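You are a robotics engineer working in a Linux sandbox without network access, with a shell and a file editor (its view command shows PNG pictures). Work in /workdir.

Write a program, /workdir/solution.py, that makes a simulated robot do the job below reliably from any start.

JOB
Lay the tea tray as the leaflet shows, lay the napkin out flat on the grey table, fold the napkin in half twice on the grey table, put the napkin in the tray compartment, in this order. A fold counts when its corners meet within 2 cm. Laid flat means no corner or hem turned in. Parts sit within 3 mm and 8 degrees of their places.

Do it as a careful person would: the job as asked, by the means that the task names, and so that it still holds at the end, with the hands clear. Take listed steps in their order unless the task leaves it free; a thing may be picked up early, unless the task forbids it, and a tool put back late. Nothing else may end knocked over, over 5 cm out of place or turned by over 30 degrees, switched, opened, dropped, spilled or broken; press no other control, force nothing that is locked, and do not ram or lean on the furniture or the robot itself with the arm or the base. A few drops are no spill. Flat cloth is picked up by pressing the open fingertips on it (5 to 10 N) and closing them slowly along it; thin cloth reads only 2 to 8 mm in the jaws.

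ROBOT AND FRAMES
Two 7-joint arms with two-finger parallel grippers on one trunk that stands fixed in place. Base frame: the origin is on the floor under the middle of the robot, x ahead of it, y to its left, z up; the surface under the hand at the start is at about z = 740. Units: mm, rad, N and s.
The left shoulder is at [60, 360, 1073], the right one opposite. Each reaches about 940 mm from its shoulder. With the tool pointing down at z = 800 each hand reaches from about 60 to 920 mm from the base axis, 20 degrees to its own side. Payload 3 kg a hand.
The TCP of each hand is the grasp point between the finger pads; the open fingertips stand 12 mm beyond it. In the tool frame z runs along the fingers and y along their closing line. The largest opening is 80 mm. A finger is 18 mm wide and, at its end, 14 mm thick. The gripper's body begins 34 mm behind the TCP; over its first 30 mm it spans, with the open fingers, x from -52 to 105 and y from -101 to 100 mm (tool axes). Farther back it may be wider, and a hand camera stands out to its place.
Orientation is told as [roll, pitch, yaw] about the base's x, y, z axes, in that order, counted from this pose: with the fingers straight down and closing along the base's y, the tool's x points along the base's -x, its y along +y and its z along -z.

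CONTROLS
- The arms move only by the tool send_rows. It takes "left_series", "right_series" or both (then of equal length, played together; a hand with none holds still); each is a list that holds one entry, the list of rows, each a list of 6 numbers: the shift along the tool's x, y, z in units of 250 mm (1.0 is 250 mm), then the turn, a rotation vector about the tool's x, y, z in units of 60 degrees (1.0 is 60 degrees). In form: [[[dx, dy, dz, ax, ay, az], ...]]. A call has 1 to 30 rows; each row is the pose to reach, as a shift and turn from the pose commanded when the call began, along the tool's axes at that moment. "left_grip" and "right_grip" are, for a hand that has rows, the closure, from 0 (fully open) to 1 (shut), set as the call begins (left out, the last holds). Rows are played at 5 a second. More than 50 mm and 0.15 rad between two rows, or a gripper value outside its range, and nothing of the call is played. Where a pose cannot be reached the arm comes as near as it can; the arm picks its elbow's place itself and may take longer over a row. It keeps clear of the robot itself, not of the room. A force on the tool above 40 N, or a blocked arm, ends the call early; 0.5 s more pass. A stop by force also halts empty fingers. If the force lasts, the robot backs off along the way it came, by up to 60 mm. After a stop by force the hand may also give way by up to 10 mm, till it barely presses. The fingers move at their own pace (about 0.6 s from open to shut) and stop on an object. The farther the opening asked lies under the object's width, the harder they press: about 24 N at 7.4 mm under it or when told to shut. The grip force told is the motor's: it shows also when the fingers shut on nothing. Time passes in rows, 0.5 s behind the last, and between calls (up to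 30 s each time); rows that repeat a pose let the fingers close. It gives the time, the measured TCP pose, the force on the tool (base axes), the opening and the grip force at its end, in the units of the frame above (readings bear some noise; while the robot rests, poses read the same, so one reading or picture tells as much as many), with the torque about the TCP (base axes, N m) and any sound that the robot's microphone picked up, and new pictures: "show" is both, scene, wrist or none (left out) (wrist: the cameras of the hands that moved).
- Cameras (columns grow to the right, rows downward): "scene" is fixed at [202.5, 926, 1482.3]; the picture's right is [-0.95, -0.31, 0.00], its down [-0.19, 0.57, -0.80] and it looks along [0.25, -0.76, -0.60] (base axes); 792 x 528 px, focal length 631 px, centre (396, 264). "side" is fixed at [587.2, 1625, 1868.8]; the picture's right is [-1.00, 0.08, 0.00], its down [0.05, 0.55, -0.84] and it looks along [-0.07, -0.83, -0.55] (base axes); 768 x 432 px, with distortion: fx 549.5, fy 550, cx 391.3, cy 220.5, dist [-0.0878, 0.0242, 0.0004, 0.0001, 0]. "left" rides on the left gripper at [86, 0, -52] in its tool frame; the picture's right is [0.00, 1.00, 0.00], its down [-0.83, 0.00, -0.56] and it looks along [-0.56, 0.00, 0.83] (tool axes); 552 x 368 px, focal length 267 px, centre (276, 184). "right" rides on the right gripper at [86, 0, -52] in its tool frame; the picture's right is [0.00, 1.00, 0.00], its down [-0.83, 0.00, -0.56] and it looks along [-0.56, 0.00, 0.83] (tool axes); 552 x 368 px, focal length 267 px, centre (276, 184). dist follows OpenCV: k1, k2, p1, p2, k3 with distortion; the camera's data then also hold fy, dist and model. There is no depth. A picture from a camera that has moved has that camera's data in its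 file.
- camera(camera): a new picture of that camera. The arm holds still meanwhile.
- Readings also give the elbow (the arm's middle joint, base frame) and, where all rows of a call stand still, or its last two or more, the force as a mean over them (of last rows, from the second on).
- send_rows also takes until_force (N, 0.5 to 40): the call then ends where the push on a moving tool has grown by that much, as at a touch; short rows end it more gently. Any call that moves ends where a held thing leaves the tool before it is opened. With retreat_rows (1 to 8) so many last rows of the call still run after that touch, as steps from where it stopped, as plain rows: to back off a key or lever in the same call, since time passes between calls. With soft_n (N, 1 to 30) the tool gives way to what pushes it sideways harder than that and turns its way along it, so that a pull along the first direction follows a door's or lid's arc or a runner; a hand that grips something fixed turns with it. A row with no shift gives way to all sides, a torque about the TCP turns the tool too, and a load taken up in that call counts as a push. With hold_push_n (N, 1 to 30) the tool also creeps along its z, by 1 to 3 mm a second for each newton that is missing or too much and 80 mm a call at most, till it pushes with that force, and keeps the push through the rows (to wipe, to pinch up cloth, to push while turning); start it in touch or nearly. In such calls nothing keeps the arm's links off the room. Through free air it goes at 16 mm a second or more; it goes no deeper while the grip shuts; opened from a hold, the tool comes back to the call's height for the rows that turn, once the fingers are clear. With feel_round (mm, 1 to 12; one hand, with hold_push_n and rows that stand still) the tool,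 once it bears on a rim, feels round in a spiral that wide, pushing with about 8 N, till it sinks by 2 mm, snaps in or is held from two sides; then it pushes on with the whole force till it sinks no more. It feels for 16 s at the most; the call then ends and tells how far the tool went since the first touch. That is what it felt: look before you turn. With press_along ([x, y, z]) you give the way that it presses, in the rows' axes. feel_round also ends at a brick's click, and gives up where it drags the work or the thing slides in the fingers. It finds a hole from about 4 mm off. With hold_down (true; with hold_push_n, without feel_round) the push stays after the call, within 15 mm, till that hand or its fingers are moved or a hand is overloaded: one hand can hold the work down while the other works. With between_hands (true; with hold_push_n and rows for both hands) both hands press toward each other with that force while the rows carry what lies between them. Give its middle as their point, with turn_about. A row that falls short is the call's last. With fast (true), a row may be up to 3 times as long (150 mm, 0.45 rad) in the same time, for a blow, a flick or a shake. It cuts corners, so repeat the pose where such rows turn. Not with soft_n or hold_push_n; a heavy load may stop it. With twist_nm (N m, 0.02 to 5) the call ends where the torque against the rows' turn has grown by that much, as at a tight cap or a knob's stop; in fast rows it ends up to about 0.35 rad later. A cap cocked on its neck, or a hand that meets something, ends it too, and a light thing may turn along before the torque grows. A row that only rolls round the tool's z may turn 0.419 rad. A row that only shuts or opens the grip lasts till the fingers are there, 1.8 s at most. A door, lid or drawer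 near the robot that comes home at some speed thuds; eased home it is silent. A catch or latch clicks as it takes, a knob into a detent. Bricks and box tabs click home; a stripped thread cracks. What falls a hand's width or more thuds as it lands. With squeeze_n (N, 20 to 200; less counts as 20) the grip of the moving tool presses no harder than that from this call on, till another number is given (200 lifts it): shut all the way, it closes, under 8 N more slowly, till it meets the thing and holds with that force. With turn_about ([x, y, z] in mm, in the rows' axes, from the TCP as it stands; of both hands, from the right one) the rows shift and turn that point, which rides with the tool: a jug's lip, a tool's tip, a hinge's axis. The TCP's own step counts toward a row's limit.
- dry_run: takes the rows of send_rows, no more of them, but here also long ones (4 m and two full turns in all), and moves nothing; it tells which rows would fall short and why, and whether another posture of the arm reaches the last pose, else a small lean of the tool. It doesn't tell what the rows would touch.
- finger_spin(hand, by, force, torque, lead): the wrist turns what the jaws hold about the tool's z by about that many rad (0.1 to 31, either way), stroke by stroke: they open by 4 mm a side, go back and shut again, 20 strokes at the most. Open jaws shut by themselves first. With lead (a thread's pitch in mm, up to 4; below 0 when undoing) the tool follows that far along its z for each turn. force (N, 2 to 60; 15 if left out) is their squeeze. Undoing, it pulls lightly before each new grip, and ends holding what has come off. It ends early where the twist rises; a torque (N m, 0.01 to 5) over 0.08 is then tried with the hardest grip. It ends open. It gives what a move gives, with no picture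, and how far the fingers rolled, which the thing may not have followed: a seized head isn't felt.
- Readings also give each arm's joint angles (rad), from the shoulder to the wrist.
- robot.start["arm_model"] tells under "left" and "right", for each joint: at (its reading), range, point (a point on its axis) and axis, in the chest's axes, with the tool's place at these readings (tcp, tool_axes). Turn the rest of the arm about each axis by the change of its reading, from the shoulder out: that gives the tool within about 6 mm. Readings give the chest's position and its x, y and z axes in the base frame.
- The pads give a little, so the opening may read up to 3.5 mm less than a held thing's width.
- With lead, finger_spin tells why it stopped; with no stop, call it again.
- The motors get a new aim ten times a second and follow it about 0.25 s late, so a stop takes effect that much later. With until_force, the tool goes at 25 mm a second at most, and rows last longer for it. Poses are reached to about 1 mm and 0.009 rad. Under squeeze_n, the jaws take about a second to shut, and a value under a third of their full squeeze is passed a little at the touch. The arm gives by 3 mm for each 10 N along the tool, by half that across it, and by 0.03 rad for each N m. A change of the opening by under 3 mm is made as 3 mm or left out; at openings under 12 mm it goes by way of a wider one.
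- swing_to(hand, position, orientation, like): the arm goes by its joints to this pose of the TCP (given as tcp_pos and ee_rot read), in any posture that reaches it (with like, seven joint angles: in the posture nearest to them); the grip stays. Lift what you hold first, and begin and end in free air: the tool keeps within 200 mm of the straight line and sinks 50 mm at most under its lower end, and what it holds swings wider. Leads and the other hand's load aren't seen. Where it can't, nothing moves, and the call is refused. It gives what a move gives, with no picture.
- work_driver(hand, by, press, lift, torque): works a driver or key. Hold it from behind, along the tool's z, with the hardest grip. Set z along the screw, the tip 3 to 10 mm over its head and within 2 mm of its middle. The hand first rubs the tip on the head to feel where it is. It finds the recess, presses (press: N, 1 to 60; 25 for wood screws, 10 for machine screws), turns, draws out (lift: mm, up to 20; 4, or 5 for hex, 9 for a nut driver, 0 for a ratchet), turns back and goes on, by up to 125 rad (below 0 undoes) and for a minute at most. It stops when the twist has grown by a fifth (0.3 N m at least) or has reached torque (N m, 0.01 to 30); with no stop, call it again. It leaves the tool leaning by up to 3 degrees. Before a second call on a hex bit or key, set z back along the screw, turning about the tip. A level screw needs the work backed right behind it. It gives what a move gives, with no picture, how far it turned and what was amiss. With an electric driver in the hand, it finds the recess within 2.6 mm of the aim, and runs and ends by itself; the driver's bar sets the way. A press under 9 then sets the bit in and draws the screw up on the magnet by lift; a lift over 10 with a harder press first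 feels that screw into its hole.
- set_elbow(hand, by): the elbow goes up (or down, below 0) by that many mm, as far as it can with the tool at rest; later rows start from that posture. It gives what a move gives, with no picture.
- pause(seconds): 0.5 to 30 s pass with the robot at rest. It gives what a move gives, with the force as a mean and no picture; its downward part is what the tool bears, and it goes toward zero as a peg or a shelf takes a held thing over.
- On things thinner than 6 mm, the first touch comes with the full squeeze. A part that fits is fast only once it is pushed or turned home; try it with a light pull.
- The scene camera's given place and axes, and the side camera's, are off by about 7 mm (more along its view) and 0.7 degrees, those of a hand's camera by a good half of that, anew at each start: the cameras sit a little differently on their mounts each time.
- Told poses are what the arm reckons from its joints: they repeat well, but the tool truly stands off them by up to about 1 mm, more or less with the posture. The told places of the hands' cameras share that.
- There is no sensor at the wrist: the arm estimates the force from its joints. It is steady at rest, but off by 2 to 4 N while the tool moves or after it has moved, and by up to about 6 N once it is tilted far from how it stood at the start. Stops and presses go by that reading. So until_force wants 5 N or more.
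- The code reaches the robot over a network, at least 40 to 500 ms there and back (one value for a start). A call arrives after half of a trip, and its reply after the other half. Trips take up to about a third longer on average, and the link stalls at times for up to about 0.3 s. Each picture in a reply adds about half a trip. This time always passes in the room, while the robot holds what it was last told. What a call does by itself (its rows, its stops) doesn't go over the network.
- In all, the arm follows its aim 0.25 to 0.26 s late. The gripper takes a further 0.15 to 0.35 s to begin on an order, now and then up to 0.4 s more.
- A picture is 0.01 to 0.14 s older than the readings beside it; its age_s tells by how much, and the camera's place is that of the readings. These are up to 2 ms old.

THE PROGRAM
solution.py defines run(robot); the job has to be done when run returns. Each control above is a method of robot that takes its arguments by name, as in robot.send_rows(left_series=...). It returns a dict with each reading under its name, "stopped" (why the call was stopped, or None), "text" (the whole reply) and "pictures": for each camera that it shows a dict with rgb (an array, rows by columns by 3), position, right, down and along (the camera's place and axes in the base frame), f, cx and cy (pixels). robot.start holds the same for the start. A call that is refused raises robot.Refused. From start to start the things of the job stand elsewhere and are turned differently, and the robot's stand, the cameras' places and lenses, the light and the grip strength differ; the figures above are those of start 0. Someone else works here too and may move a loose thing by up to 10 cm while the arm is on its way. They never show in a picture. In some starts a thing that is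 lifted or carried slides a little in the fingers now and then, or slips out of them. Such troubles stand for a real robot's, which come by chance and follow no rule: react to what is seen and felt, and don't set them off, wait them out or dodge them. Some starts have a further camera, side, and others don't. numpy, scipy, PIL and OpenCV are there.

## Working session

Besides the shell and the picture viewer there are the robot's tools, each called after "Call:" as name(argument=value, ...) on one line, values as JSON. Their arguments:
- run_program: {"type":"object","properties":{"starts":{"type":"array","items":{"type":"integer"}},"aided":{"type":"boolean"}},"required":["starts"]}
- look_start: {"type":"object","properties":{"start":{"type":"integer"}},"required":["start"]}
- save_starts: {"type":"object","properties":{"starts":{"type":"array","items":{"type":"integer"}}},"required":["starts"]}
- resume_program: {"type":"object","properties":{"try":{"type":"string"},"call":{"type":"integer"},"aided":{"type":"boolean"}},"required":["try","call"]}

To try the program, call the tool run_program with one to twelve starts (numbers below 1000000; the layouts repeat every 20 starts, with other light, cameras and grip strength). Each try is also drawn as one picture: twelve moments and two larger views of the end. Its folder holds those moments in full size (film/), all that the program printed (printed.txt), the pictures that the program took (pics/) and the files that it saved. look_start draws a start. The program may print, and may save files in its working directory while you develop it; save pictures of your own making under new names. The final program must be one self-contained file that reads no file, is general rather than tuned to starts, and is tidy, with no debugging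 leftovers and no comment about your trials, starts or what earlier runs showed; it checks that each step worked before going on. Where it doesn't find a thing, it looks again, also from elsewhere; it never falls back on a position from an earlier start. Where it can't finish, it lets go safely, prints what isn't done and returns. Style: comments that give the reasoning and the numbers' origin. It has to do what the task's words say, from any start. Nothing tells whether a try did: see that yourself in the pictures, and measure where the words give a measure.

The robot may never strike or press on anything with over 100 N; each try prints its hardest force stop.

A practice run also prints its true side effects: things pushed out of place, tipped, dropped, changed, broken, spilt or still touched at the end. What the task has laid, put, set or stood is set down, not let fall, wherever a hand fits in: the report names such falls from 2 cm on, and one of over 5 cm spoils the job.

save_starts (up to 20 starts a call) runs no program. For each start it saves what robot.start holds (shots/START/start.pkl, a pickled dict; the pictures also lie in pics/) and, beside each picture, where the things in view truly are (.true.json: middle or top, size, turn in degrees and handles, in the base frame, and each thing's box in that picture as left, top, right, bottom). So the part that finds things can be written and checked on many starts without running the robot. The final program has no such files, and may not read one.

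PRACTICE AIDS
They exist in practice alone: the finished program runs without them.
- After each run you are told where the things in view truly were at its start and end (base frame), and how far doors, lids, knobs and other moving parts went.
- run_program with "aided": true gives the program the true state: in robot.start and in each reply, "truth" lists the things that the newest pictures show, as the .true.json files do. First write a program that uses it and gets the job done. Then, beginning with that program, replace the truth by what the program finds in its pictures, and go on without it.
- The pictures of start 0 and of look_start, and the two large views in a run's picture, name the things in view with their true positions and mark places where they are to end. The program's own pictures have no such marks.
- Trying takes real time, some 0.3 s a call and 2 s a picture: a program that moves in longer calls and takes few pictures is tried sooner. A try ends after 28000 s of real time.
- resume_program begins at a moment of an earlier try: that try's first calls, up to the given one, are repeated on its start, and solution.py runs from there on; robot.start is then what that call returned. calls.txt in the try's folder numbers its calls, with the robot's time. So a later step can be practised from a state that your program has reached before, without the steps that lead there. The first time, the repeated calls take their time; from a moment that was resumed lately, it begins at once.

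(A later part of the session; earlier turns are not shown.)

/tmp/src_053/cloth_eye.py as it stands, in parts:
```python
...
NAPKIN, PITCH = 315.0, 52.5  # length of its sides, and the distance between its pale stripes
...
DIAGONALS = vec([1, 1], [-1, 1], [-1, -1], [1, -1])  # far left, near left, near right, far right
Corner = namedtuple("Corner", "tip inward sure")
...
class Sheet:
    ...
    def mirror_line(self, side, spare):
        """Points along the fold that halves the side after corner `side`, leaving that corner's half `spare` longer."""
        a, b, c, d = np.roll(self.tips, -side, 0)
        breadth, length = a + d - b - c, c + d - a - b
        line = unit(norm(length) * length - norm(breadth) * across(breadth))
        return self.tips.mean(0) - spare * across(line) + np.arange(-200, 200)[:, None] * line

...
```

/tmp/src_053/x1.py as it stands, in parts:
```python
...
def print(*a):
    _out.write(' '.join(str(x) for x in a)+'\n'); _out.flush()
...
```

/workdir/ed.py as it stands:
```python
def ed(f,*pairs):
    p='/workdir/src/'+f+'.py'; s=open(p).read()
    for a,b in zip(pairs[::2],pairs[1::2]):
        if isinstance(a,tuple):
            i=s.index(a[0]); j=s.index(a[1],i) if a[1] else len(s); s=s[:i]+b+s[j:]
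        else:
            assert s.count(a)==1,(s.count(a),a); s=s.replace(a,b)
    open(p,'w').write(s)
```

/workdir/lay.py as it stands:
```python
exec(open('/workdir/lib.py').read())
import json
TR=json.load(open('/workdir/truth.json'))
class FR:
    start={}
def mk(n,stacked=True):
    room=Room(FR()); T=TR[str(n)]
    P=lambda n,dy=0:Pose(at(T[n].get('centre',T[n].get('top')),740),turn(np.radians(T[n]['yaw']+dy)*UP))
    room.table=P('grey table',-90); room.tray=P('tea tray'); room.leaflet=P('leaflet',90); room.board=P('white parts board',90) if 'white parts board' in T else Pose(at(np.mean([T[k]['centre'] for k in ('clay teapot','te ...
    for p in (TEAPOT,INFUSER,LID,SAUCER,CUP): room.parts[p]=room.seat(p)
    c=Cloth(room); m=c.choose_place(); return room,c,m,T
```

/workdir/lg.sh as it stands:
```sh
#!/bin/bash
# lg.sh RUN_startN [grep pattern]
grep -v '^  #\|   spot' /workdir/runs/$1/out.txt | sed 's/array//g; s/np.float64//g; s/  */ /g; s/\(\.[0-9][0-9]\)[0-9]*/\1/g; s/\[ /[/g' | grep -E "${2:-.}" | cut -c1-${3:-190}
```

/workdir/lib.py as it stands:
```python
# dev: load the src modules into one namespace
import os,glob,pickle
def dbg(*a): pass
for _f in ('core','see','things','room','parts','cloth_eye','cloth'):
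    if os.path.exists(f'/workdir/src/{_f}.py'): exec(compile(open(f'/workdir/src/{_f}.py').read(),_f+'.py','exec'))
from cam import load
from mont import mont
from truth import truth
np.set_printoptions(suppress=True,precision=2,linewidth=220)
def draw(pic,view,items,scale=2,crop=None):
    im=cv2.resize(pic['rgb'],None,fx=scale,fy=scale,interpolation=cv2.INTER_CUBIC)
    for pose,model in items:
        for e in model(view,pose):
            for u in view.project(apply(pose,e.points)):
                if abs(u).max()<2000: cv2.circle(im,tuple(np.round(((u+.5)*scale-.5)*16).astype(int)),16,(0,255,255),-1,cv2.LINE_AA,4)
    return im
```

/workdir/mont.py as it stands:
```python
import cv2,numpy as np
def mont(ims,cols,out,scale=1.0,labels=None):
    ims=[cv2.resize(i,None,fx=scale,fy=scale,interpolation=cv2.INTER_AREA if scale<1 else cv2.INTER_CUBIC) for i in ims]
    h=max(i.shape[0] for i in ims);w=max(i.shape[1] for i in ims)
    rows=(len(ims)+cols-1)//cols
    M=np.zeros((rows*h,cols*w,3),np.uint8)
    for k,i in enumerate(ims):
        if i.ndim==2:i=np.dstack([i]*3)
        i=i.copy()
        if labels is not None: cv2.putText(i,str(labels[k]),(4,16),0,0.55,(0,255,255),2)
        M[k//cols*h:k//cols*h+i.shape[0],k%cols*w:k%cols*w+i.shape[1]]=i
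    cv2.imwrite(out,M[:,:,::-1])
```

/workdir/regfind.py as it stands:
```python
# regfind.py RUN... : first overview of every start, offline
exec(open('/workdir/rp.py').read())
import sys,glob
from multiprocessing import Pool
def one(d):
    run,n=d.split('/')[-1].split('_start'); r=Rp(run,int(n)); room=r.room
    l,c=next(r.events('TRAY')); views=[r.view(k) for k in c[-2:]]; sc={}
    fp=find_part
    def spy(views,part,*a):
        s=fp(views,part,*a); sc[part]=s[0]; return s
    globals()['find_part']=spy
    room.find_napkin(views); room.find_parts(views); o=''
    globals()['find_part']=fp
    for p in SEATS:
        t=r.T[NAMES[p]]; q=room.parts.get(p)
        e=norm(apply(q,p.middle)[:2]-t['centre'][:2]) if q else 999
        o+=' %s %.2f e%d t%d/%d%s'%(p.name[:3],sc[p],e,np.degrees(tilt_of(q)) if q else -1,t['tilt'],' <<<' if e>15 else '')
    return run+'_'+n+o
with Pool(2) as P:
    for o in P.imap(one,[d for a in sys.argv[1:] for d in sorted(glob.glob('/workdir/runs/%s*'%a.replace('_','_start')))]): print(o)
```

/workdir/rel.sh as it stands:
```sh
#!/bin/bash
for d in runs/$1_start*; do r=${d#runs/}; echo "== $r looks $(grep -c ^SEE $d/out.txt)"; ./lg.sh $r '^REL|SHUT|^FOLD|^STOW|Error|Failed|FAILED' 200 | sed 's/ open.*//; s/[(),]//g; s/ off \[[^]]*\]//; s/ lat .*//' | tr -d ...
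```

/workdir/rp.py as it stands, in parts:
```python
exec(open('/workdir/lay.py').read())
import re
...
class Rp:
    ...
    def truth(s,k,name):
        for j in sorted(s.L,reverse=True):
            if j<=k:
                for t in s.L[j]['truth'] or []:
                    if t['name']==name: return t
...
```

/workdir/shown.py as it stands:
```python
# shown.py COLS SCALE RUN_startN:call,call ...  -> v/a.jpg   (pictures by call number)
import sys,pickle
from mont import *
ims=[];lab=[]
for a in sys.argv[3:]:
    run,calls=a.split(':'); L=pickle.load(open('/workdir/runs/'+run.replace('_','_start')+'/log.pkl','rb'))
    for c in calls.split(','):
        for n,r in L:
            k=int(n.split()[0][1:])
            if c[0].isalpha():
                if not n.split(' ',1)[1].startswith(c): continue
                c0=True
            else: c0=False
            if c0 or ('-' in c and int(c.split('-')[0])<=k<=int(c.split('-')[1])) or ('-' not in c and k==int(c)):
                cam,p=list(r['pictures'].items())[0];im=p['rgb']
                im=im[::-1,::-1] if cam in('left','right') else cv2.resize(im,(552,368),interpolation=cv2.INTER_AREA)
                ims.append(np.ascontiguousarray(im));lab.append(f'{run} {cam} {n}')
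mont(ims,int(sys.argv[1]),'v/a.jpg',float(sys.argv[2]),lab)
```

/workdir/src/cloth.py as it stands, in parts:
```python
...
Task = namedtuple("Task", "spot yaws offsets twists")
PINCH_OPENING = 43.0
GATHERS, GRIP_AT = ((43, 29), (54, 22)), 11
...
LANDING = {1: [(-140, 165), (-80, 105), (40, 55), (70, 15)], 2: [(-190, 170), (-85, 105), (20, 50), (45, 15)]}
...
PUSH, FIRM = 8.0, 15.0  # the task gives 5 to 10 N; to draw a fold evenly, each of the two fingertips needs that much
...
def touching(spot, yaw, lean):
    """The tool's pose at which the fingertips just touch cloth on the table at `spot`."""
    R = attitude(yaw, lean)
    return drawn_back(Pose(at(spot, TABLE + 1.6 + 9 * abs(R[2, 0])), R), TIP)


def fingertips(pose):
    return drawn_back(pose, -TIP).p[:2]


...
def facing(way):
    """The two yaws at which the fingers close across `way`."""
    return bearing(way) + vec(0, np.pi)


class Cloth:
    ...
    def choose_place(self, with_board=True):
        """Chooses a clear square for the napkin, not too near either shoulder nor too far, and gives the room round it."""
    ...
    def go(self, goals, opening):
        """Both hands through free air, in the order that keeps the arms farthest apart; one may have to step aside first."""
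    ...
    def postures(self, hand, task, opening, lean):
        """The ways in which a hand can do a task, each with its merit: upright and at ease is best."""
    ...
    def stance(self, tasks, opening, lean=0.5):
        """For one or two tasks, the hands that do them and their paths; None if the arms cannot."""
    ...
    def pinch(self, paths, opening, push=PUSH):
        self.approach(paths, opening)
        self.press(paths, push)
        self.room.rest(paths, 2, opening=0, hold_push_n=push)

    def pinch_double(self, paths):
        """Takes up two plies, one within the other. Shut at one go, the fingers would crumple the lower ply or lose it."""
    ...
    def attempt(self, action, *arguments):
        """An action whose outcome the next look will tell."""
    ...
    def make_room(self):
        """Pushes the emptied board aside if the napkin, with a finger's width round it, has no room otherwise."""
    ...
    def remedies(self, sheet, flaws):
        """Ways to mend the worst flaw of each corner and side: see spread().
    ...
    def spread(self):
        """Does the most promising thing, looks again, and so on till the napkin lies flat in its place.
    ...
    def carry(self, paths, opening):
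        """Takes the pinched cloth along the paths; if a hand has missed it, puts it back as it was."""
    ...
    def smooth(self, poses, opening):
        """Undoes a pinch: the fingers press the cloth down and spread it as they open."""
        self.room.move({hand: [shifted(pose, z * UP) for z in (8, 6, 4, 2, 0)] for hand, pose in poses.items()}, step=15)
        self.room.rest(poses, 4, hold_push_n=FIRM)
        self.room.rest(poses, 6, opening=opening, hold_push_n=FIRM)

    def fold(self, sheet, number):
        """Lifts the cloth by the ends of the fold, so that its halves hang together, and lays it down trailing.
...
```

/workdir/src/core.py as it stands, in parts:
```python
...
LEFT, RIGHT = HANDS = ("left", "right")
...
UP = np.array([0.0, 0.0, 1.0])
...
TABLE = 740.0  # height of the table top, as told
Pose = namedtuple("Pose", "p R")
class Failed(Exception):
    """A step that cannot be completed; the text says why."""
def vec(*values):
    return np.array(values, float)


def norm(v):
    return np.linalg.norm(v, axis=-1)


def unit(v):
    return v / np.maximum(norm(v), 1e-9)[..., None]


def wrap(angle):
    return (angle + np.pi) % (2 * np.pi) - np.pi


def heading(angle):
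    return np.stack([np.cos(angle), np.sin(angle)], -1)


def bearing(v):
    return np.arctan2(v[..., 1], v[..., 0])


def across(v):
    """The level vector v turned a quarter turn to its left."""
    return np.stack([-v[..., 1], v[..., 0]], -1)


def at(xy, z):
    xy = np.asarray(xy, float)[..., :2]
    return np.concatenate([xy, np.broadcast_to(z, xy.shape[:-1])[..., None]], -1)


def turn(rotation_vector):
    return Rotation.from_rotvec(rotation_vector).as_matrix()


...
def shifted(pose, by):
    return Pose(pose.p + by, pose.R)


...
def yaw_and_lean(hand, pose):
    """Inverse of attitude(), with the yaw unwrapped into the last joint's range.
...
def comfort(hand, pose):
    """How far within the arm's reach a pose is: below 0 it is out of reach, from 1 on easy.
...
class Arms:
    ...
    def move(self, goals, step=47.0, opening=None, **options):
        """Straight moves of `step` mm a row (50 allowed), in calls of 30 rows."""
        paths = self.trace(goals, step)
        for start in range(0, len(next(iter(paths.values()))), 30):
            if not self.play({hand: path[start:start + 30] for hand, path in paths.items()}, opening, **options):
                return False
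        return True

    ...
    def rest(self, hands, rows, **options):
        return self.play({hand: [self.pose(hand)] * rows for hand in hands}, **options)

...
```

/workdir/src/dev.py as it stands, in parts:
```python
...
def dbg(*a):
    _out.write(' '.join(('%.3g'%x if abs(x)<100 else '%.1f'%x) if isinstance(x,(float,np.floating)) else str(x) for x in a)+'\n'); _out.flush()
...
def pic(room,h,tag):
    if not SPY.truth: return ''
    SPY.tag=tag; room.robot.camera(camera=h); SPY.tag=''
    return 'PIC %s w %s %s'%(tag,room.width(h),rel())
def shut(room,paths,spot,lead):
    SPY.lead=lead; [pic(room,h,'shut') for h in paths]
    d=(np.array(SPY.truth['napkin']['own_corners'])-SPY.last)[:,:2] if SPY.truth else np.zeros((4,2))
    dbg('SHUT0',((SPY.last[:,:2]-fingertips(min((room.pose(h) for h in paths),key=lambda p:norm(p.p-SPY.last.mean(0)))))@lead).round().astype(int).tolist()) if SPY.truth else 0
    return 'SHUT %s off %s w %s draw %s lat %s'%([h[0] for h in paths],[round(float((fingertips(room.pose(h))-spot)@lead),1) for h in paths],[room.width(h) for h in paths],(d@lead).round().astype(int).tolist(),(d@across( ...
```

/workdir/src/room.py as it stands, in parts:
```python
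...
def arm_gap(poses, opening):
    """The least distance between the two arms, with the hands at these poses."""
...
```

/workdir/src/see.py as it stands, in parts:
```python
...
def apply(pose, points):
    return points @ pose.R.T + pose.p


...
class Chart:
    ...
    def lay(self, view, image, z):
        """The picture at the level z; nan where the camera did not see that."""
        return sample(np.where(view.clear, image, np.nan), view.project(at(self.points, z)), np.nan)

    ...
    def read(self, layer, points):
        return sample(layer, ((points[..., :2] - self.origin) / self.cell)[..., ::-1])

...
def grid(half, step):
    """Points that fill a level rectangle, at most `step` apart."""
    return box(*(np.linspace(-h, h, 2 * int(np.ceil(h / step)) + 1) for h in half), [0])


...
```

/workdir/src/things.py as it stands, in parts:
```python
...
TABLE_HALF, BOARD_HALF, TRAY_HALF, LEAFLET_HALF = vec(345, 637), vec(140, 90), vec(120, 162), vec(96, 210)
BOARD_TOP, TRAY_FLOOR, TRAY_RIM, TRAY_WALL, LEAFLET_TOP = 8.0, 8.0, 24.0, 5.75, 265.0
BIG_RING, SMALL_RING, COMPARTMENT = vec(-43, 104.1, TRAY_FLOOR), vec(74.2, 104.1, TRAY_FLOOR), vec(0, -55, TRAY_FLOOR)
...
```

```bash
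cd /workdir && cat tops.py | head -30; for n in 56 51; do echo == $n; ./lg.sh 122_start$n '^PLACE|^DO|^NAP|BOARD' 400 | sed 's/^NAP.*\]\] \([0-9.]*\) \([0-9.]*\) .*/(\1)/; s/^DO //; s/left/L/; s/right/R/; s/\.0//g; s/[,]//g' | tr -d "'" | sed 's/ \[(\[.*//' | tr '\n' ' '; echo; done; ./lg.sh 122_start40 'MOUNT|ROOM'
```

```text
# tops.py RUN [starts] [sel] [scale] : ortho pictures of the napkin at every 'top' look -> v/a.jpg
import sys,re
exec(open('/workdir/lib.py').read())
def mounts(d):
    m={}
    for l in open(d+'/out.txt'):
        if l.startswith('MOUNT'):
            m[l.split()[1]]=np.array([float(x) for x in re.search(r'\[(.*?)\]',l).group(1).split()])/[1,1,1,57,57,57]
    return m
def pairs(d):
    L=pickle.load(open(d+'/log.pkl','rb')); M=mounts(d); G={}
    for n,r in L:
        if ' top' in n:
            h,p=list(r['pictures'].items())[0]; t=[t for t in r['truth'] or [] if t['name']=='napkin']
            G.setdefault(n.split(' ',1)[1],[]).append((h,p,r['state'][h+'_width'],t[0] if t else None,n.split()[0]))
    return M,G
def views_of(M,g): return [View(p,M.get(h,np.zeros(6))).hide_fingers(w) for h,p,w,t,n in g]
if __name__=='__main__':
    run=sys.argv[1]; D=sorted(glob.glob(f'/workdir/runs/{run}_start*'),key=lambda d:int(d.split('start')[1]))
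    if len(sys.argv)>2 and sys.argv[2]: D=[f'/workdir/runs/{run}_start{s}' for s in sys.argv[2].split(',')]
    sel=sys.argv[3] if len(sys.argv)>3 and sys.argv[3] else ':'; sc=float(sys.argv[4]) if len(sys.argv)>4 else 0.55
    rows=[]
    for d in D:
        M,G=pairs(d); row=[]
        for tag,g in eval('list(G.items())['+sel+']'):
            V=views_of(M,g); t=g[0][3] or g[-1][3]
            big=Chart(vec(500,50),vec(300,450),6.); m=big.points[big.share(V,'yellow',741)>.9]
            mid=np.median(m,0) if len(m) else vec(450,100)
            if t: mid=(vec(*t['corners']).mean(0))[:2] if 'corners' in t else vec(*t['centre'])[:2]
            ch=Chart(mid,vec(215,215),1/sc); ims=[]
== 56
PLACE [480. 38.] 27.1 (0.23) DOWN teapot [0.6 -0. 2.9] DOWN teapot [0.1 -0. 0. ] DOWN infuser [-0.5 -0.5 1.3] DOWN infuser [0.5 0.8 0.7] DOWN lid [0.3 -0.1 1.1] DOWN lid [0.4 -1.1 0.5] DOWN saucer [0.3 0.1 0.7] DOWN saucer [0.4 0.4 -0.1] DOWN cup [-0.1 -0.1 0.8] DOWN cup [-0.3 0.4 0.7] PLACE [480. 38.] 27.2 (0.23) drag (2 3) 818.7 [R L] (0.32) drag (1 3) 568.2 [L R] (0.55) drag (0 1) 46.2 [L R] (0.57) drag (0 2) 151.1 [L R] (0.55) drag (0 3) 72.5 [L R] (0.57) drag (0 2) 131.7 [L R] (0.57) drag (0 3) 87.1 [L R] (0.61) drag (1 2) 93.1 [L R] (0.64) drag (2 3) 38.3 [L R] (0.63) drag (0 1) 66.3 [L R] (0.66) drag (0 3) 67.1 [L R] (0.66) drag (0 2) 54.1 [L R] (0.6) drag (1 2) 96.3 [L R] (0.65) drag (0 1) 39.5 [L R] (0.67) drag (0 2) 100.6 [L R] (0.61) drag (1 3) 68 [L R] (0.7) drag (0 3) 61.9 [L R] (0.7) drag (2 3) 45.6 [L R] (0.7) drag (0 1) 53.4 [L R] (0.8) scrape 5 45.2 [R] (0.85) drag (pleat np.int64(1) 1) 40.5 [L R] (0.84) skim 5 35.2 [L] (0.84) skim 6 33.2 [R] (0.85) drag (0 1) 64.4 [L R] (0.92) drag (0 3) 56.3 [L R] (0.94) scrape 3 37.2 [R] (0.95) skim 7 35.2 [R] (0.96) drag (0 3) 65.9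 [L R] (0.96) tweak 7 28.2 [L] (0.94) drag (pleat np.int64(1) 1) 24 [L R] 
== 51
PLACE [552. 188.] 29.7 (0.25) DOWN teapot [0.3 -0.3 0.4] DOWN teapot [-0.3 -0.1 4.6] DOWN infuser [0.8 -0.3 0.7] DOWN infuser [0.6 0.1 -0.1] DOWN lid [0.6 0.5 0. ] DOWN saucer [0.6 -0.8 0.2] DOWN saucer [-0.3 -0.5 0.3] DOWN cup [0.2 -0.3 0.8] DOWN cup [0.2 -0.5 -0.3] PLACE [564. 164.] 5.42 PLACE [552. 188.] 29.7 BOARD [475.1 467.3 740. ] [475.1 467.8 740. ] @[474 468 740] err[-1.8 -0.4] (0.25) drag (1 3) 589.1 [L R] (0.46) drag (0 2) 205.4 [L R] (0.48) drag (2 3) 253.9 [L R] (0.68) drag (0 1) 90 [L R] (0.69) drag (1 3) 63.6 [L R] (0.72) drag (1 2) 84 [L R] (0.79) drag (0 3) 71 [L R] (0.81) drag (0 1) 54.5 [L R] (0.8) scrape 4 44.5 [R] (0.91) drag (0 3) 59.1 [L R] (0.91) scrape 3 45.2 [R] (0.88) drag (2 3) 40.6 [R L] (0.92) skim 1 32.5 [L] (0.9) skim 2 30 [L] (0.87) skim 3 35.2 [L] (0.87) tweak 2 28.2 [L] (0.84) drag (1 3) 34.7 [L R] (0.89) drag (pleat np.int64(1) 1) 26.5 [L R] (0.9) tweak 1 25.5 [L] (0.88) drag (0 3) 41.6 [L R] (0.88) drag (pleat np.int64(1) 0.65) 21.5 [L R] (0.9) drag (pleat np.int64(1) 0.35) 19.5 [L R] (0.9) drag square 19.8 [L R] (0.9) skim 1 32.5 [L] (0.88) skim 2 32 [L] (0.85) drag (2 3) 57.6 [R L] (0.91) drag (pleat np.int64(1) 1) 26.5 [L R] (0.9) drag (0 3) 32 [L R] (0.89) drag (pleat np.int64(1) 0.65) 23.5 [L R] (0.9) drag (0 1) 24.1 [L R] 
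MOUNT left [-0.1 -1.7 1.9 0.1 -0.3 0. ] @[665 450 740] err[150.1 11.4]
MOUNT right [0.7 -0.8 -7.4 -0.4 0.1 0.1] @[492 -179 740] err[-0.1 -1.2] y-88.7/-89
ROOM @[552 59 740] err[-83. 1.] @[375 473 740] err[-460. 326.] y1.0/-86
```

```bash
cd /workdir && python3 tops.py 122 56 "0:30" 0.45 8; cp v/a.jpg v/b.jpg; python3 tops.py 122 51 "0:24" 0.45 8
```

```text
(no output)
```

View /workdir/v/b.jpg

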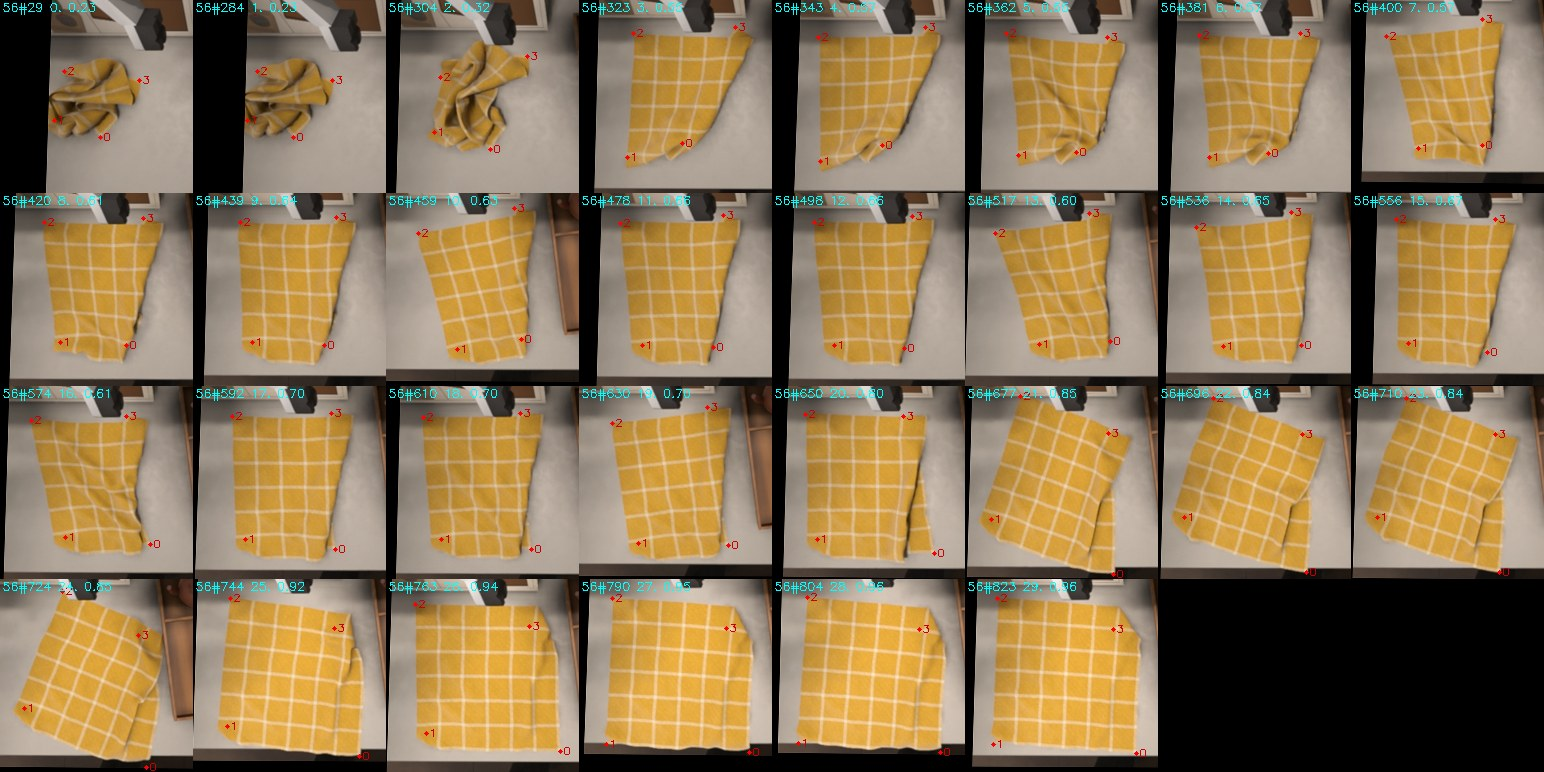

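View /workdir/v/a.jpg

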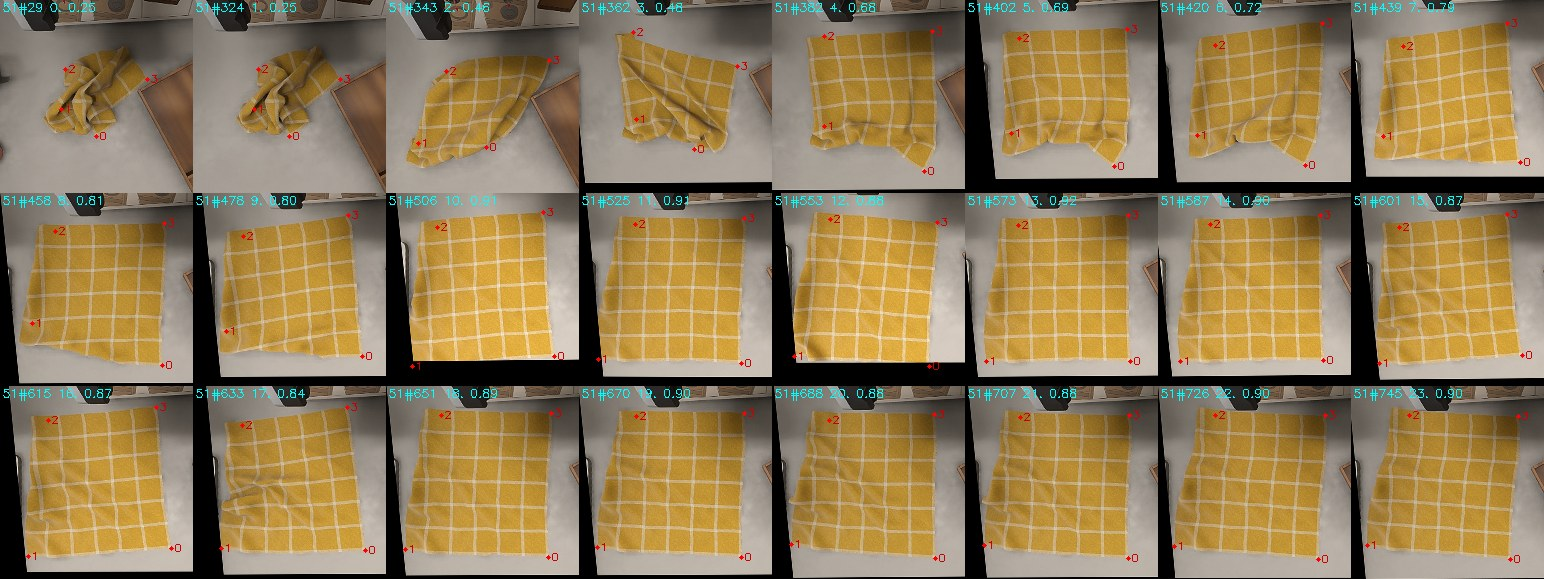

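```bash
cd /workdir
./rel.sh 122 | grep -A4 start55 | tail -1; grep -E "^PIC|^REL" runs/122_start55/out.txt | tail -5 | cut -c1-120; python3 shown.py 4 0.7 122_55:shut,hang,top18 122_54:top15 122_44:top8
```

```text
S 0.53 bite [70.7 55.2 67.6 65.7] [-1.4 -2.4 -8. -11.7] SHUT0 [70 54 67 65] SHUT [r] w [4.8] draw [-36 -38 -36 -34] REL back [-14 -8 -11 32] side [7 1 -6 -2] max 47 top 793 
PIC open w 29.8 REL back [4, 0, 5, -8] side [0, -8, 4, 3] max 17 top 774 open 0.24
PIC iron w 29.8 REL back [8, -5, 0, -4] side [1, -10, 4, 4] max 19 top 761 open 0.27
REL back [7, -4, 1, -3] side [1, -9, 3, 5] max 17 top 760 open 0.27
PIC hang w 4.2 REL back [-1, -3, -1, 5] side [5, 2, -4, -3] max 34 top 1022 open 0.12
REL back [-14, -8, -11, 32] side [7, 1, -6, -2] max 47 top 793 open 0.2
```

View /workdir/v/a.jpg

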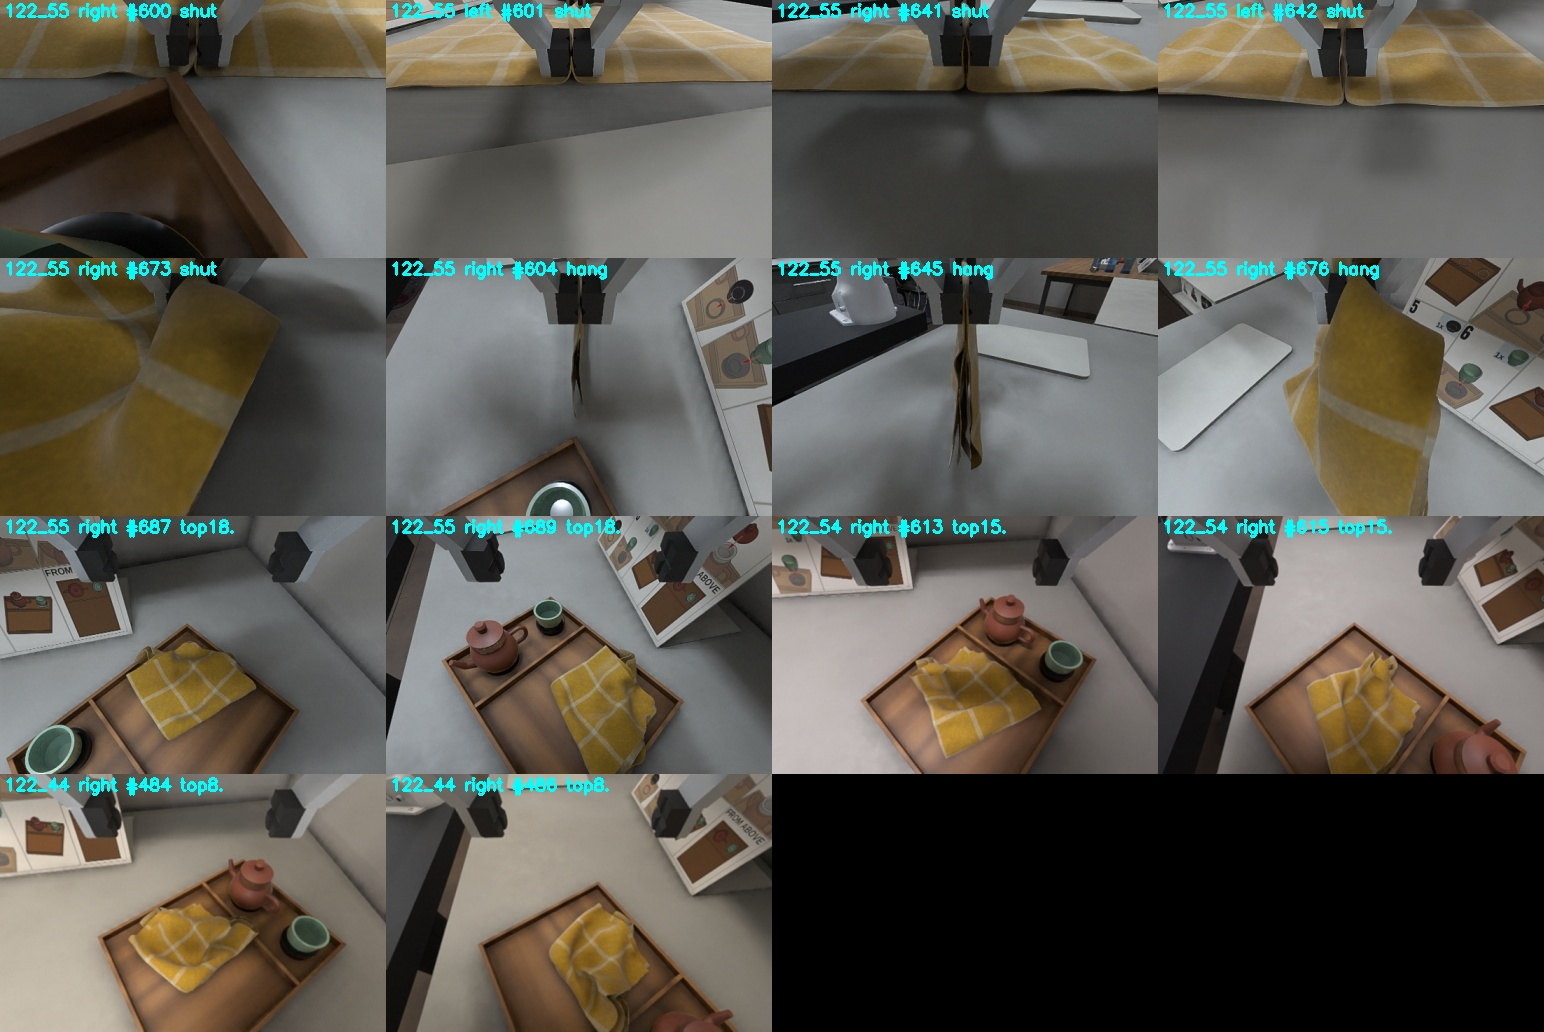

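```bash
cd /workdir
cat > /tmp/t.py <<'EOF'
exec(open('/workdir/lay.py').read())
for L in (2,4,6,11,12,13,14,15):
    room,c,m,T=mk(L)
    if m<20: c.choose_place(False)
    o='L%d %s F1:'%(L,c.place)
    P=c.place-vec(20,0)
    def gap(ang,half,pl,pr):
        u=heading(ang) # from right hand to left hand
        poses={LEFT:touching(P+half*u,ang+np.pi,pl*u),RIGHT:touching(P-half*u,ang,-pr*u)}
        best=-99
        for a,b in itertools.product((0,np.pi),repeat=2):
            poses={LEFT:touching(P+half*u,ang+a,pl*u),RIGHT:touching(P-half*u,ang+b,-pr*u)}
            if min(comfort(h,poses[h]) for h in HANDS)>0: best=max(best,arm_gap(poses,43))
        return int(best)
    for tw in (-1.1,-1.3,-1.57): o+=' %s'%[gap(np.pi/2+tw,150,*p) for p in ((0,0),(0,.28),(.28,.28))]
    o+=' F2:'
    for tw in (0.47,0.27,0): o+=' %s'%[gap(np.pi/2+tw,68,*p) for p in ((0,0),(.13,0),(.28,0),(.28,.13))]
    print(o.replace(',',''))
EOF
python3 /tmp/t.py
```

```text
L2 [546.  86.] F1: [29 100 100] [12 83 100] [1 48 75] F2: [0 16 40 57] [-3 19 44 57] [-3 19 45 57]
L4 [528. 116.] F1: [30 100 100] [18 87 100] [9 59 88] F2: [1 22 46 57] [-1 20 44 57] [-1 20 47 57]
L6 [486. 122.] F1: [40 100 100] [29 100 100] [21 77 100] F2: [9 28 49 57] [7 28 49 57] [7 29 49 57]
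L11 [552. 188.] F1: [22 96 100] [14 71 100] [11 56 71] F2: [-11 10 34 57] [-14 7 32 56] [-11 12 34 57]
L12 [534. 260.] F1: [26 91 100] [22 77 100] [24 70 89] F2: [-20 0 24 49] [-20 1 27 51] [-13 -2 18 45]
L13 [480. -46.] F1: [62 100 100] [35 100 100] [4 74 100] F2: [-12 2 26 47] [6 25 49 57] [13 36 49 57]
L14 [540. 134.] F1: [26 100 100] [15 80 100] [8 56 79] F2: [-2 20 44 57] [-6 16 40 57] [-5 17 44 57]
L15 [564. 176.] F1: [19 94 100] [10 67 100] [6 49 61] F2: [-12 10 34 57] [-15 7 32 56] [-12 11 36 57]
```

```bash
cd /workdir && cp -r src /tmp/src_122 && cat > /tmp/p.py <<'EOF'
from ed import ed
ed('cloth_eye',
('    def mirror_line','    def flaws'),
'''    def mirror_line(self, side):
        """Points, 1 mm apart, along the fold that halves the side after corner `side`."""
        a, b, c, d = np.roll(self.tips, -side, 0)
        breadth, length = a + d - b - c, c + d - a - b
        line = unit(norm(length) * length - norm(breadth) * across(breadth))
        return self.tips.mean(0) + np.arange(-200, 200)[:, None] * line

    def within(self, line):
        """The points of a line at which a finger, 18 mm wide, stands wholly on the cloth."""
        return line[self.chart.read(self.depth, line) > 11]

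''')
ed('cloth',
('SWEEP = {1','ANY_YAW'),'',
('LANDING = {1','PUSH, FIRM'),
'''LANDING = {1: [(-140, 165), (-80, 105), (40, 55), (70, 15)], 2: [(-190, 170), (-85, 105), (20, 50), (45, 15)]}
STOWING = [(-130, 270), (-130, 165), (-60, 118), (25, 45), (45, 15)]
RELAYING = [(-215, 280), (-115, 200), (55, 55), (100, 40), (85, 20), (75, 8)]
SWEEP = {1: 52, 2: 40}
''',
'''class Cloth:
''','''def hoist(spots, lead, twist, goal, landing):
    """Tasks that lift cloth held at `spots`, turn it by `twist` on the way to `goal`, and lay it down there.

    lead: the way, before that turn, in which the hands go as they lay it down.
    """
    middle, way = spots.mean(0), heading(bearing(lead) + twist)
    down = [goal - at(middle, TABLE) + at(ahead * way, height) for ahead, height in landing]
    offsets = vec(0 * UP, 30 * UP, *np.linspace(down[0] * UP, down[0], 4), *down[1:])
    turns = twist * np.clip((np.arange(len(offsets)) - 2) / 3, 0, 1)
    return [Task(spot, facing(across(lead)), offsets + [(turn(angle * UP) - np.eye(3)) @ at(spot - middle, 0) for angle in turns], turns)
            for spot in spots]


def swept(landing, length):
    """The landing, then a stroke in which the rear fingers lay the standing crease over and draw the upper half along."""
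    return landing + [(landing[-1][0] + share * length, height) for share, height in ((0.6, 11), (0.85, 4), (1, -1))]


class Cloth:
''',
('    def postures(self','        if any(norm'),
'''    def postures(self, hand, task, opening, lean, obstacles):
        """The ways in which a hand can do a task, each with its merit: upright and at ease is best."""
''',
'0.28, -0.28, 0.5)  #','0.28, -0.28, 0.38, 0.5)  #',
('    def stance(self','            if len(tasks) == 1'),
'''    def stance(self, tasks, opening, leans=(0.5, 0.5), mind_board=True):
        """For one or two tasks, the hands that do them and their paths; None if the arms cannot.

        leans: how far the left and the right hand may lean.
        """
        plans, obstacles = [], self.room.obstacles("napkin")
        if mind_board:
            obstacles = np.vstack([obstacles, apply(self.room.board, at(grid(BOARD_HALF, 8), BOARD_TOP))])
        for hands in itertools.permutations(HANDS, len(tasks)):
            options = [list(self.postures(hand, task, opening, leans[HANDS.index(hand)], obstacles)) for hand, task in zip(hands, tasks)]
''',
'height=1)], 80):','height=1)], 80, mind_board=False):',
'''    def pulls(self, sheet):''',
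'''    def lay_anew(self, paths, opening):
        """Lifts the whole napkin, so that wide flaps drop open, and lays it down again."""
        self.pinch(paths, opening)
        self.carry(paths, opening)
        self.smooth({hand: shifted(path[-1], -RELAYING[-1][1] * UP) for hand, path in paths.items()}, opening)

    def fresh_starts(self, sheet, gain):
        """Ways to lay it anew with its best side farthest away, which brings the flaws to the table's edge: see spread()."""
        for side, (a, b) in itertools.product((0, 2, 3), itertools.product((10, 45, 80), repeat=2)):
            start, end = sheet.handles[side], sheet.handles[side - 3]
            along, length = unit(end.tip - start.tip), norm(end.tip - start.tip)
            line = sheet.within(start.tip + 50 * across(along) + np.arange(length)[:, None] * along)
            if len(line) > a + b + 130:
                yield (gain * (1 + start.sure + end.sure) / 3 * min(length / NAPKIN, 1) - (a + b) / 1000, self.lay_anew, side,
                       hoist(line[[a, -b]], -across(along), -bearing(-across(along)), at(self.place, TABLE), RELAYING), PINCH_OPENING)

    def pulls(self, sheet):''',
'tried, best = Counter(), 0\n        for _ in range(30):','tried, best, stalled = Counter(), 0, 0\n        for _ in range(45):',
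('            choices = list(self.pulls','            for gain, action'),
'''            better = sheet.spread > best + 0.015
            best, stalled = (sheet.spread, 0) if better else (best, stalled + bool(flaws))
            choices = [*self.pulls(sheet), *self.fresh_starts(sheet, 12 * stalled), *(self.remedies(sheet, flaws) if sheet.spread > 0.8 else [])]
            # What has been tried yields to the other choices for a while, and for longer if it has not helped.
            tried = Counter({key: count * (0.6 if key[0] == self.drag and better else 0.9) for key, count in tried.items()})
''',
'''            tried[action, aim] += 1.4
''','''            tried[action, aim] += 1.4
            if action == self.lay_anew:
                tried, best = Counter(), 0
''',
'''        room.move({hand: path[2] for hand, path in paths.items()}, step=20)
        dbg(pic(room, list(paths)[0], 'hang'))''',
'''        dbg(pic(room, max(paths), 'lift'))
        room.move({hand: path[2] for hand, path in paths.items()}, step=20)
        dbg(pic(room, max(paths), 'hang'))''',
('    def fold(self, sheet','    def fold_twice'),
'''    def lay_over(self, paths):
        """Lays hanging halves down along paths that end in the stroke of swept()."""
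        room = self.room
        self.carry({hand: path[:-3] for hand, path in paths.items()}, PINCH_OPENING)
        dbg(setattr(SPY, 'lead', unit((paths[max(paths)][-1].p - paths[max(paths)][-3].p)[:2])))
        dbg(pic(room, max(paths), 'down'))
        room.rest(paths, 2, opening=30)
        room.move({hand: path[-3:] + path[-1:] for hand, path in paths.items()}, step=5)

    def first_fold(self, sheet):
        """Lifts the cloth by the ends of the fold, so that its halves hang together, and lays it down trailing.

        The hands work close together only side by side, so for the second fold the cloth is turned as it hangs.
        """
        line = sheet.within(sheet.mirror_line(2))
        lead, insets = across(line[1] - line[0]), (0, 35, 70)
        # Beside the tea set or under its shoulder a hand has to move in from the hem.
        for a, b, back, twist in itertools.product(insets, insets, (0, 25, 50), (-1.1, -0.9)):
            goal = at(self.place - vec(20, 0) - back * heading(bearing(lead) + twist), TABLE)
            if paths := self.stance(hoist(line[[a, -1 - b]], lead, twist, goal, swept(LANDING[1], SWEEP[1])), PINCH_OPENING):
                break
        else:
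            raise Failed("the hands cannot get at the fold")
        dbg("FOLD 1 lean", [round(norm(yaw_and_lean(h, paths[h][0])[1]), 2) for h in HANDS], twist, a, b, back)
        self.pinch(paths, PINCH_OPENING, FIRM)
        dbg(shut(self.room, paths, line[0], lead))
        self.lay_over(paths)

    def second_fold(self, sheet):
        """As the first, but the crease is left standing, as a handle."""
        room, edges = self.room, np.roll(sheet.tips, -1, 0) - sheet.tips
        line = sheet.within(sheet.mirror_line(np.argmax(edges[:, 0] * norm(edges))))
        lead = across(line[1] - line[0])
        for upright, back in itertools.product((0, 0.28), (0, 25, 50)):
            tasks = hoist(line[[0, -1]] + 1.5 * lead, lead, wrap(bearing(-room.leaflet.R[:, 0]) - bearing(lead)), at(self.place - vec(20 + back, 0), TABLE), LANDING[2])
            if paths := self.stance(tasks, GATHERS[-1][0], (0.5, upright)):
                break
        else:
            raise Failed("the hands cannot get at the fold")
        dbg("FOLD 2 lean", [round(norm(yaw_and_lean(h, paths[h][0])[1]), 2) for h in HANDS], back, "len", len(line))
        self.pinch_double(paths)
        dbg(shut(self.room, paths, line[0], lead))
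        self.carry(paths, GATHERS[-1][0])
        self.crease = vec(*(fingertips(paths[hand][-1]) for hand in HANDS))
        dbg(setattr(SPY, 'lead', across(unit(self.crease[0] - self.crease[1]))))
        dbg(pic(room, RIGHT, 'down'))
        room.rest(paths, 3, opening=60)
        dbg(pic(room, RIGHT, 'open'))

    def take_crease(self, paths, height):
        room = self.room
        self.go({hand: shifted(path[0], 85 * UP) for hand, path in paths.items()}, 80)
        room.move({hand: [shifted(path[0], z * UP) for z in (30, height, height)] for hand, path in paths.items()}, step=20)
        dbg(pic(room, max(paths), 'round'))
        room.rest(paths, 4, opening=0)
        dbg(pic(room, max(paths), 'take'))

    def stow(self, sheet):
        room, lead = self.room, across(unit(self.crease[0] - self.crease[1]))
        for twist in sorted(wrap(bearing(room.tray.R[:, 0]) + vec(0, np.pi) - bearing(lead)), key=abs):
            if paths := self.stance(hoist(self.crease.mean(0)[None], lead, twist, apply(room.tray, COMPARTMENT), swept(STOWING, 28)), 30):
                break
        else:
            raise Failed("the hand cannot get from the napkin to the compartment")
        dbg("STOW", twist, list(paths))
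        self.take_crease(paths, 9)
        self.lay_over(paths)

''',
'self.attempt(self.fold, sheet, number)','self.attempt(self.first_fold if number == 1 else self.second_fold, sheet)',
'''        self.leads = {}  # for each fold, the way it faces
''','''        self.crease = None  # where the left and the right hand left the second fold
''')
ed('dev',
"    if not SPY.truth: return ''\n    SPY.tag=tag;","    if not SPY.truth or 'lead' not in SPY.__dict__: return ''\n    SPY.tag=tag;",
"    return 'REL back %s side %s max","    if c[:,2].mean()>760 or SPY.truth['napkin']['top_z']>870: return 'HANG %s'%(SPY.truth['napkin']['top_z']-c[:,2]).astype(int).tolist()\n    return 'REL back %s side %s max")
EOF
python3 /tmp/p.py; cat > /tmp/t.py <<'EOF'
exec(open('/workdir/lay.py').read())
from multiprocessing import Pool
import time
class S(Sheet):
    def __init__(s,tips):
        s.tips=tips; s.handles=[Corner(t,None,1) for t in tips]
    def within(s,line):
        e=unit(np.roll(s.tips,-1,0)-s.tips); return line[np.min([(line-t)@across(k) for t,k in zip(s.tips,e)],0)>11]
def one(L):
    room,c,m,T=mk(L)
    if m<20:
        c.push_board=lambda g: setattr(room,'board',Pose(g,room.board.R)); c.make_room()
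    o='L%d %s'%(L,c.place); s=S(c.place+DIAGONALS*160); t0=time.time()
    for side in (0,2,3):
        ch=sorted([x for x in c.fresh_starts(s,30) if x[2]==side],key=lambda x:-x[0])
        o+=' s%d:%s'%(side,next((i for i,x in enumerate(ch) if c.stance(*x[3:])),'-'))
    o+=' t%.0f'%(time.time()-t0)
    msgs=[]; globals()['dbg']=lambda *a: msgs.append(a)
    class Stop(Exception): pass
    def stop(p,*a): c.p=p; raise Stop
    c.pinch=c.pinch_double=c.take_crease=stop
    def tr(f,*a):
        try: f(*a)
        except Stop: return ' '+' '.join(str(np.round(x,2)) if isinstance(x,float) else str(x) for x in msgs[-1]).replace('np.float64','')
        except Failed: return ' FAIL'
    o+=tr(c.first_fold,s)
    l,r=(fingertips(c.p[h][-4]) for h in HANDS); u=unit(l-r); n=across(u); mid=(l+r)/2-45*n
    o+=tr(c.second_fold,S(mid+DIAGONALS@vec(160*u,80*n)))
    c.crease=vec(*(fingertips(c.p[h][-1]) for h in HANDS)); o+=tr(c.stow,None)
    lead=across(unit(c.crease[0]-c.crease[1]))
    o+=' two:%s'%[k for k in range(4) if c.stance(hoist(c.crease,lead,wrap(bearing(room.tray.R[:,0])+k*np.pi/2-bearing(lead)),apply(room.tray,COMPARTMENT),swept(STOWING,28 if k%2==0 else 12)),30)]
    return o.replace("'",'').replace('(','').replace(')','').replace(',','')
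with Pool(2) as P:
    for o in P.imap(one,range(20)): print(o)
EOF
cp /tmp/t.py feas.py; time python3 feas.py
```

```text
L0 [546. 128.] s0:- s2:- s3:1 t10 FOLD 1 lean [0.38 0.28] -0.9 0 0 25 FOLD 2 lean [0.13 0.28] 0 len 139 FAIL two:[3]
L1 [540. 104.] s0:- s2:- s3:0 t15 FOLD 1 lean [0.28 0.0] -1.1 35 0 25 FOLD 2 lean [0.28 0.0] 25 len 139 FAIL two:[]
L2 [546.  86.] s0:- s2:- s3:0 t15 FOLD 1 lean [0.0 0.13] -1.1 0 0 0 FOLD 2 lean [0.13 0.28] 0 len 138 FAIL two:[]
L3 [504. 146.] s0:- s2:- s3:0 t11 FOLD 1 lean [0.0 0.13] -1.1 0 0 50 FOLD 2 lean [0.28 0.0] 50 len 137 FAIL two:[]
L4 [528. 116.] s0:- s2:- s3:- t13 FOLD 1 lean [0.0 0.13] -1.1 0 0 0 FOLD 2 lean [0.28 0.13] 0 len 138 FAIL two:[]
L5 [498. 116.] s0:- s2:- s3:0 t14 FOLD 1 lean [0.0 0.13] -1.1 0 0 50 FOLD 2 lean [0.28 0.0] 50 len 137 FAIL two:[]
L6 [486. 122.] s0:- s2:- s3:- t18 FOLD 1 lean [0.5 0.5] -1.1 0 0 25 FOLD 2 lean [0.28 0.0] 25 len 139 FAIL two:[]
L7 [450. 236.] s0:- s2:- s3:- t6 FOLD 1 lean [0.13 0.13] -0.9 0 0 0 FAIL FAIL two:[3]
L8 [504.  32.] s0:- s2:- s3:0 t16 FOLD 1 lean [0.13 0.13] -0.9 0 0 50 FOLD 2 lean [0.28 0.13] 0 len 138 FAIL two:[]
L9 [546. 206.] s0:- s2:- s3:0 t8 FOLD 1 lean [0.38 0.28] -0.9 0 0 50 FOLD 2 lean [0.13 0.28] 0 len 137 FAIL two:[]
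L10 [498. 110.] s0:- s2:- s3:1 t16 FOLD 1 lean [0.0 0.13] -1.1 0 0 50 FOLD 2 lean [0.28 0.0] 50 len 137 FAIL two:[]
L11 [552. 188.] s0:- s2:- s3:0 t8 FOLD 1 lean [0.0 0.13] -1.1 0 0 50 FOLD 2 lean [0.13 0.28] 25 len 139 FAIL two:[]
L12 [534. 260.] s0:- s2:- s3:0 t7 FOLD 1 lean [0.5 0.13] -1.1 35 0 50 FAIL FAIL two:[]
L13 [480. -46.] s0:- s2:- s3:0 t17 FOLD 1 lean [0.28 0.13] -1.1 0 0 50 FOLD 2 lean [0.28 0.13] 0 len 139 FAIL two:[]
L14 [540. 134.] s0:- s2:- s3:0 t10 FOLD 1 lean [0.0 0.13] -1.1 0 0 0 FOLD 2 lean [0.13 0.28] 0 len 138 FAIL two:[]
L15 [564. 176.] s0:- s2:- s3:0 t8 FOLD 1 lean [0.28 0.13] -0.9 0 35 50 FOLD 2 lean [0.13 0.28] 0 len 138 FAIL two:[]
L16 [480.  38.] s0:- s2:- s3:0 t17 FOLD 1 lean [0.0 0.13] -1.1 0 0 0 FOLD 2 lean [0.28 0.0] 0 len 139 FAIL two:[3]
L17 [462.   8.] s0:- s2:- s3:0 t15 FOLD 1 lean [0.13 0.0] -1.1 0 0 0 FOLD 2 lean [0.28 0.0] 0 len 137 FAIL two:[3]
L18 [540.  80.] s0:- s2:- s3:0 t15 FOLD 1 lean [0.0 0.13] -1.1 0 0 0 FOLD 2 lean [0.13 0.28] 0 len 138 FAIL two:[]
L19 [528. 164.] s0:- s2:- s3:0 t8 FOLD 1 lean [0.28 0.28] -0.9 0 0 50 FOLD 2 lean [0.13 0.28] 0 len 138 FAIL two:[]
real	3m50.694s
user	7m3.187s
sys	0m21.194s
```

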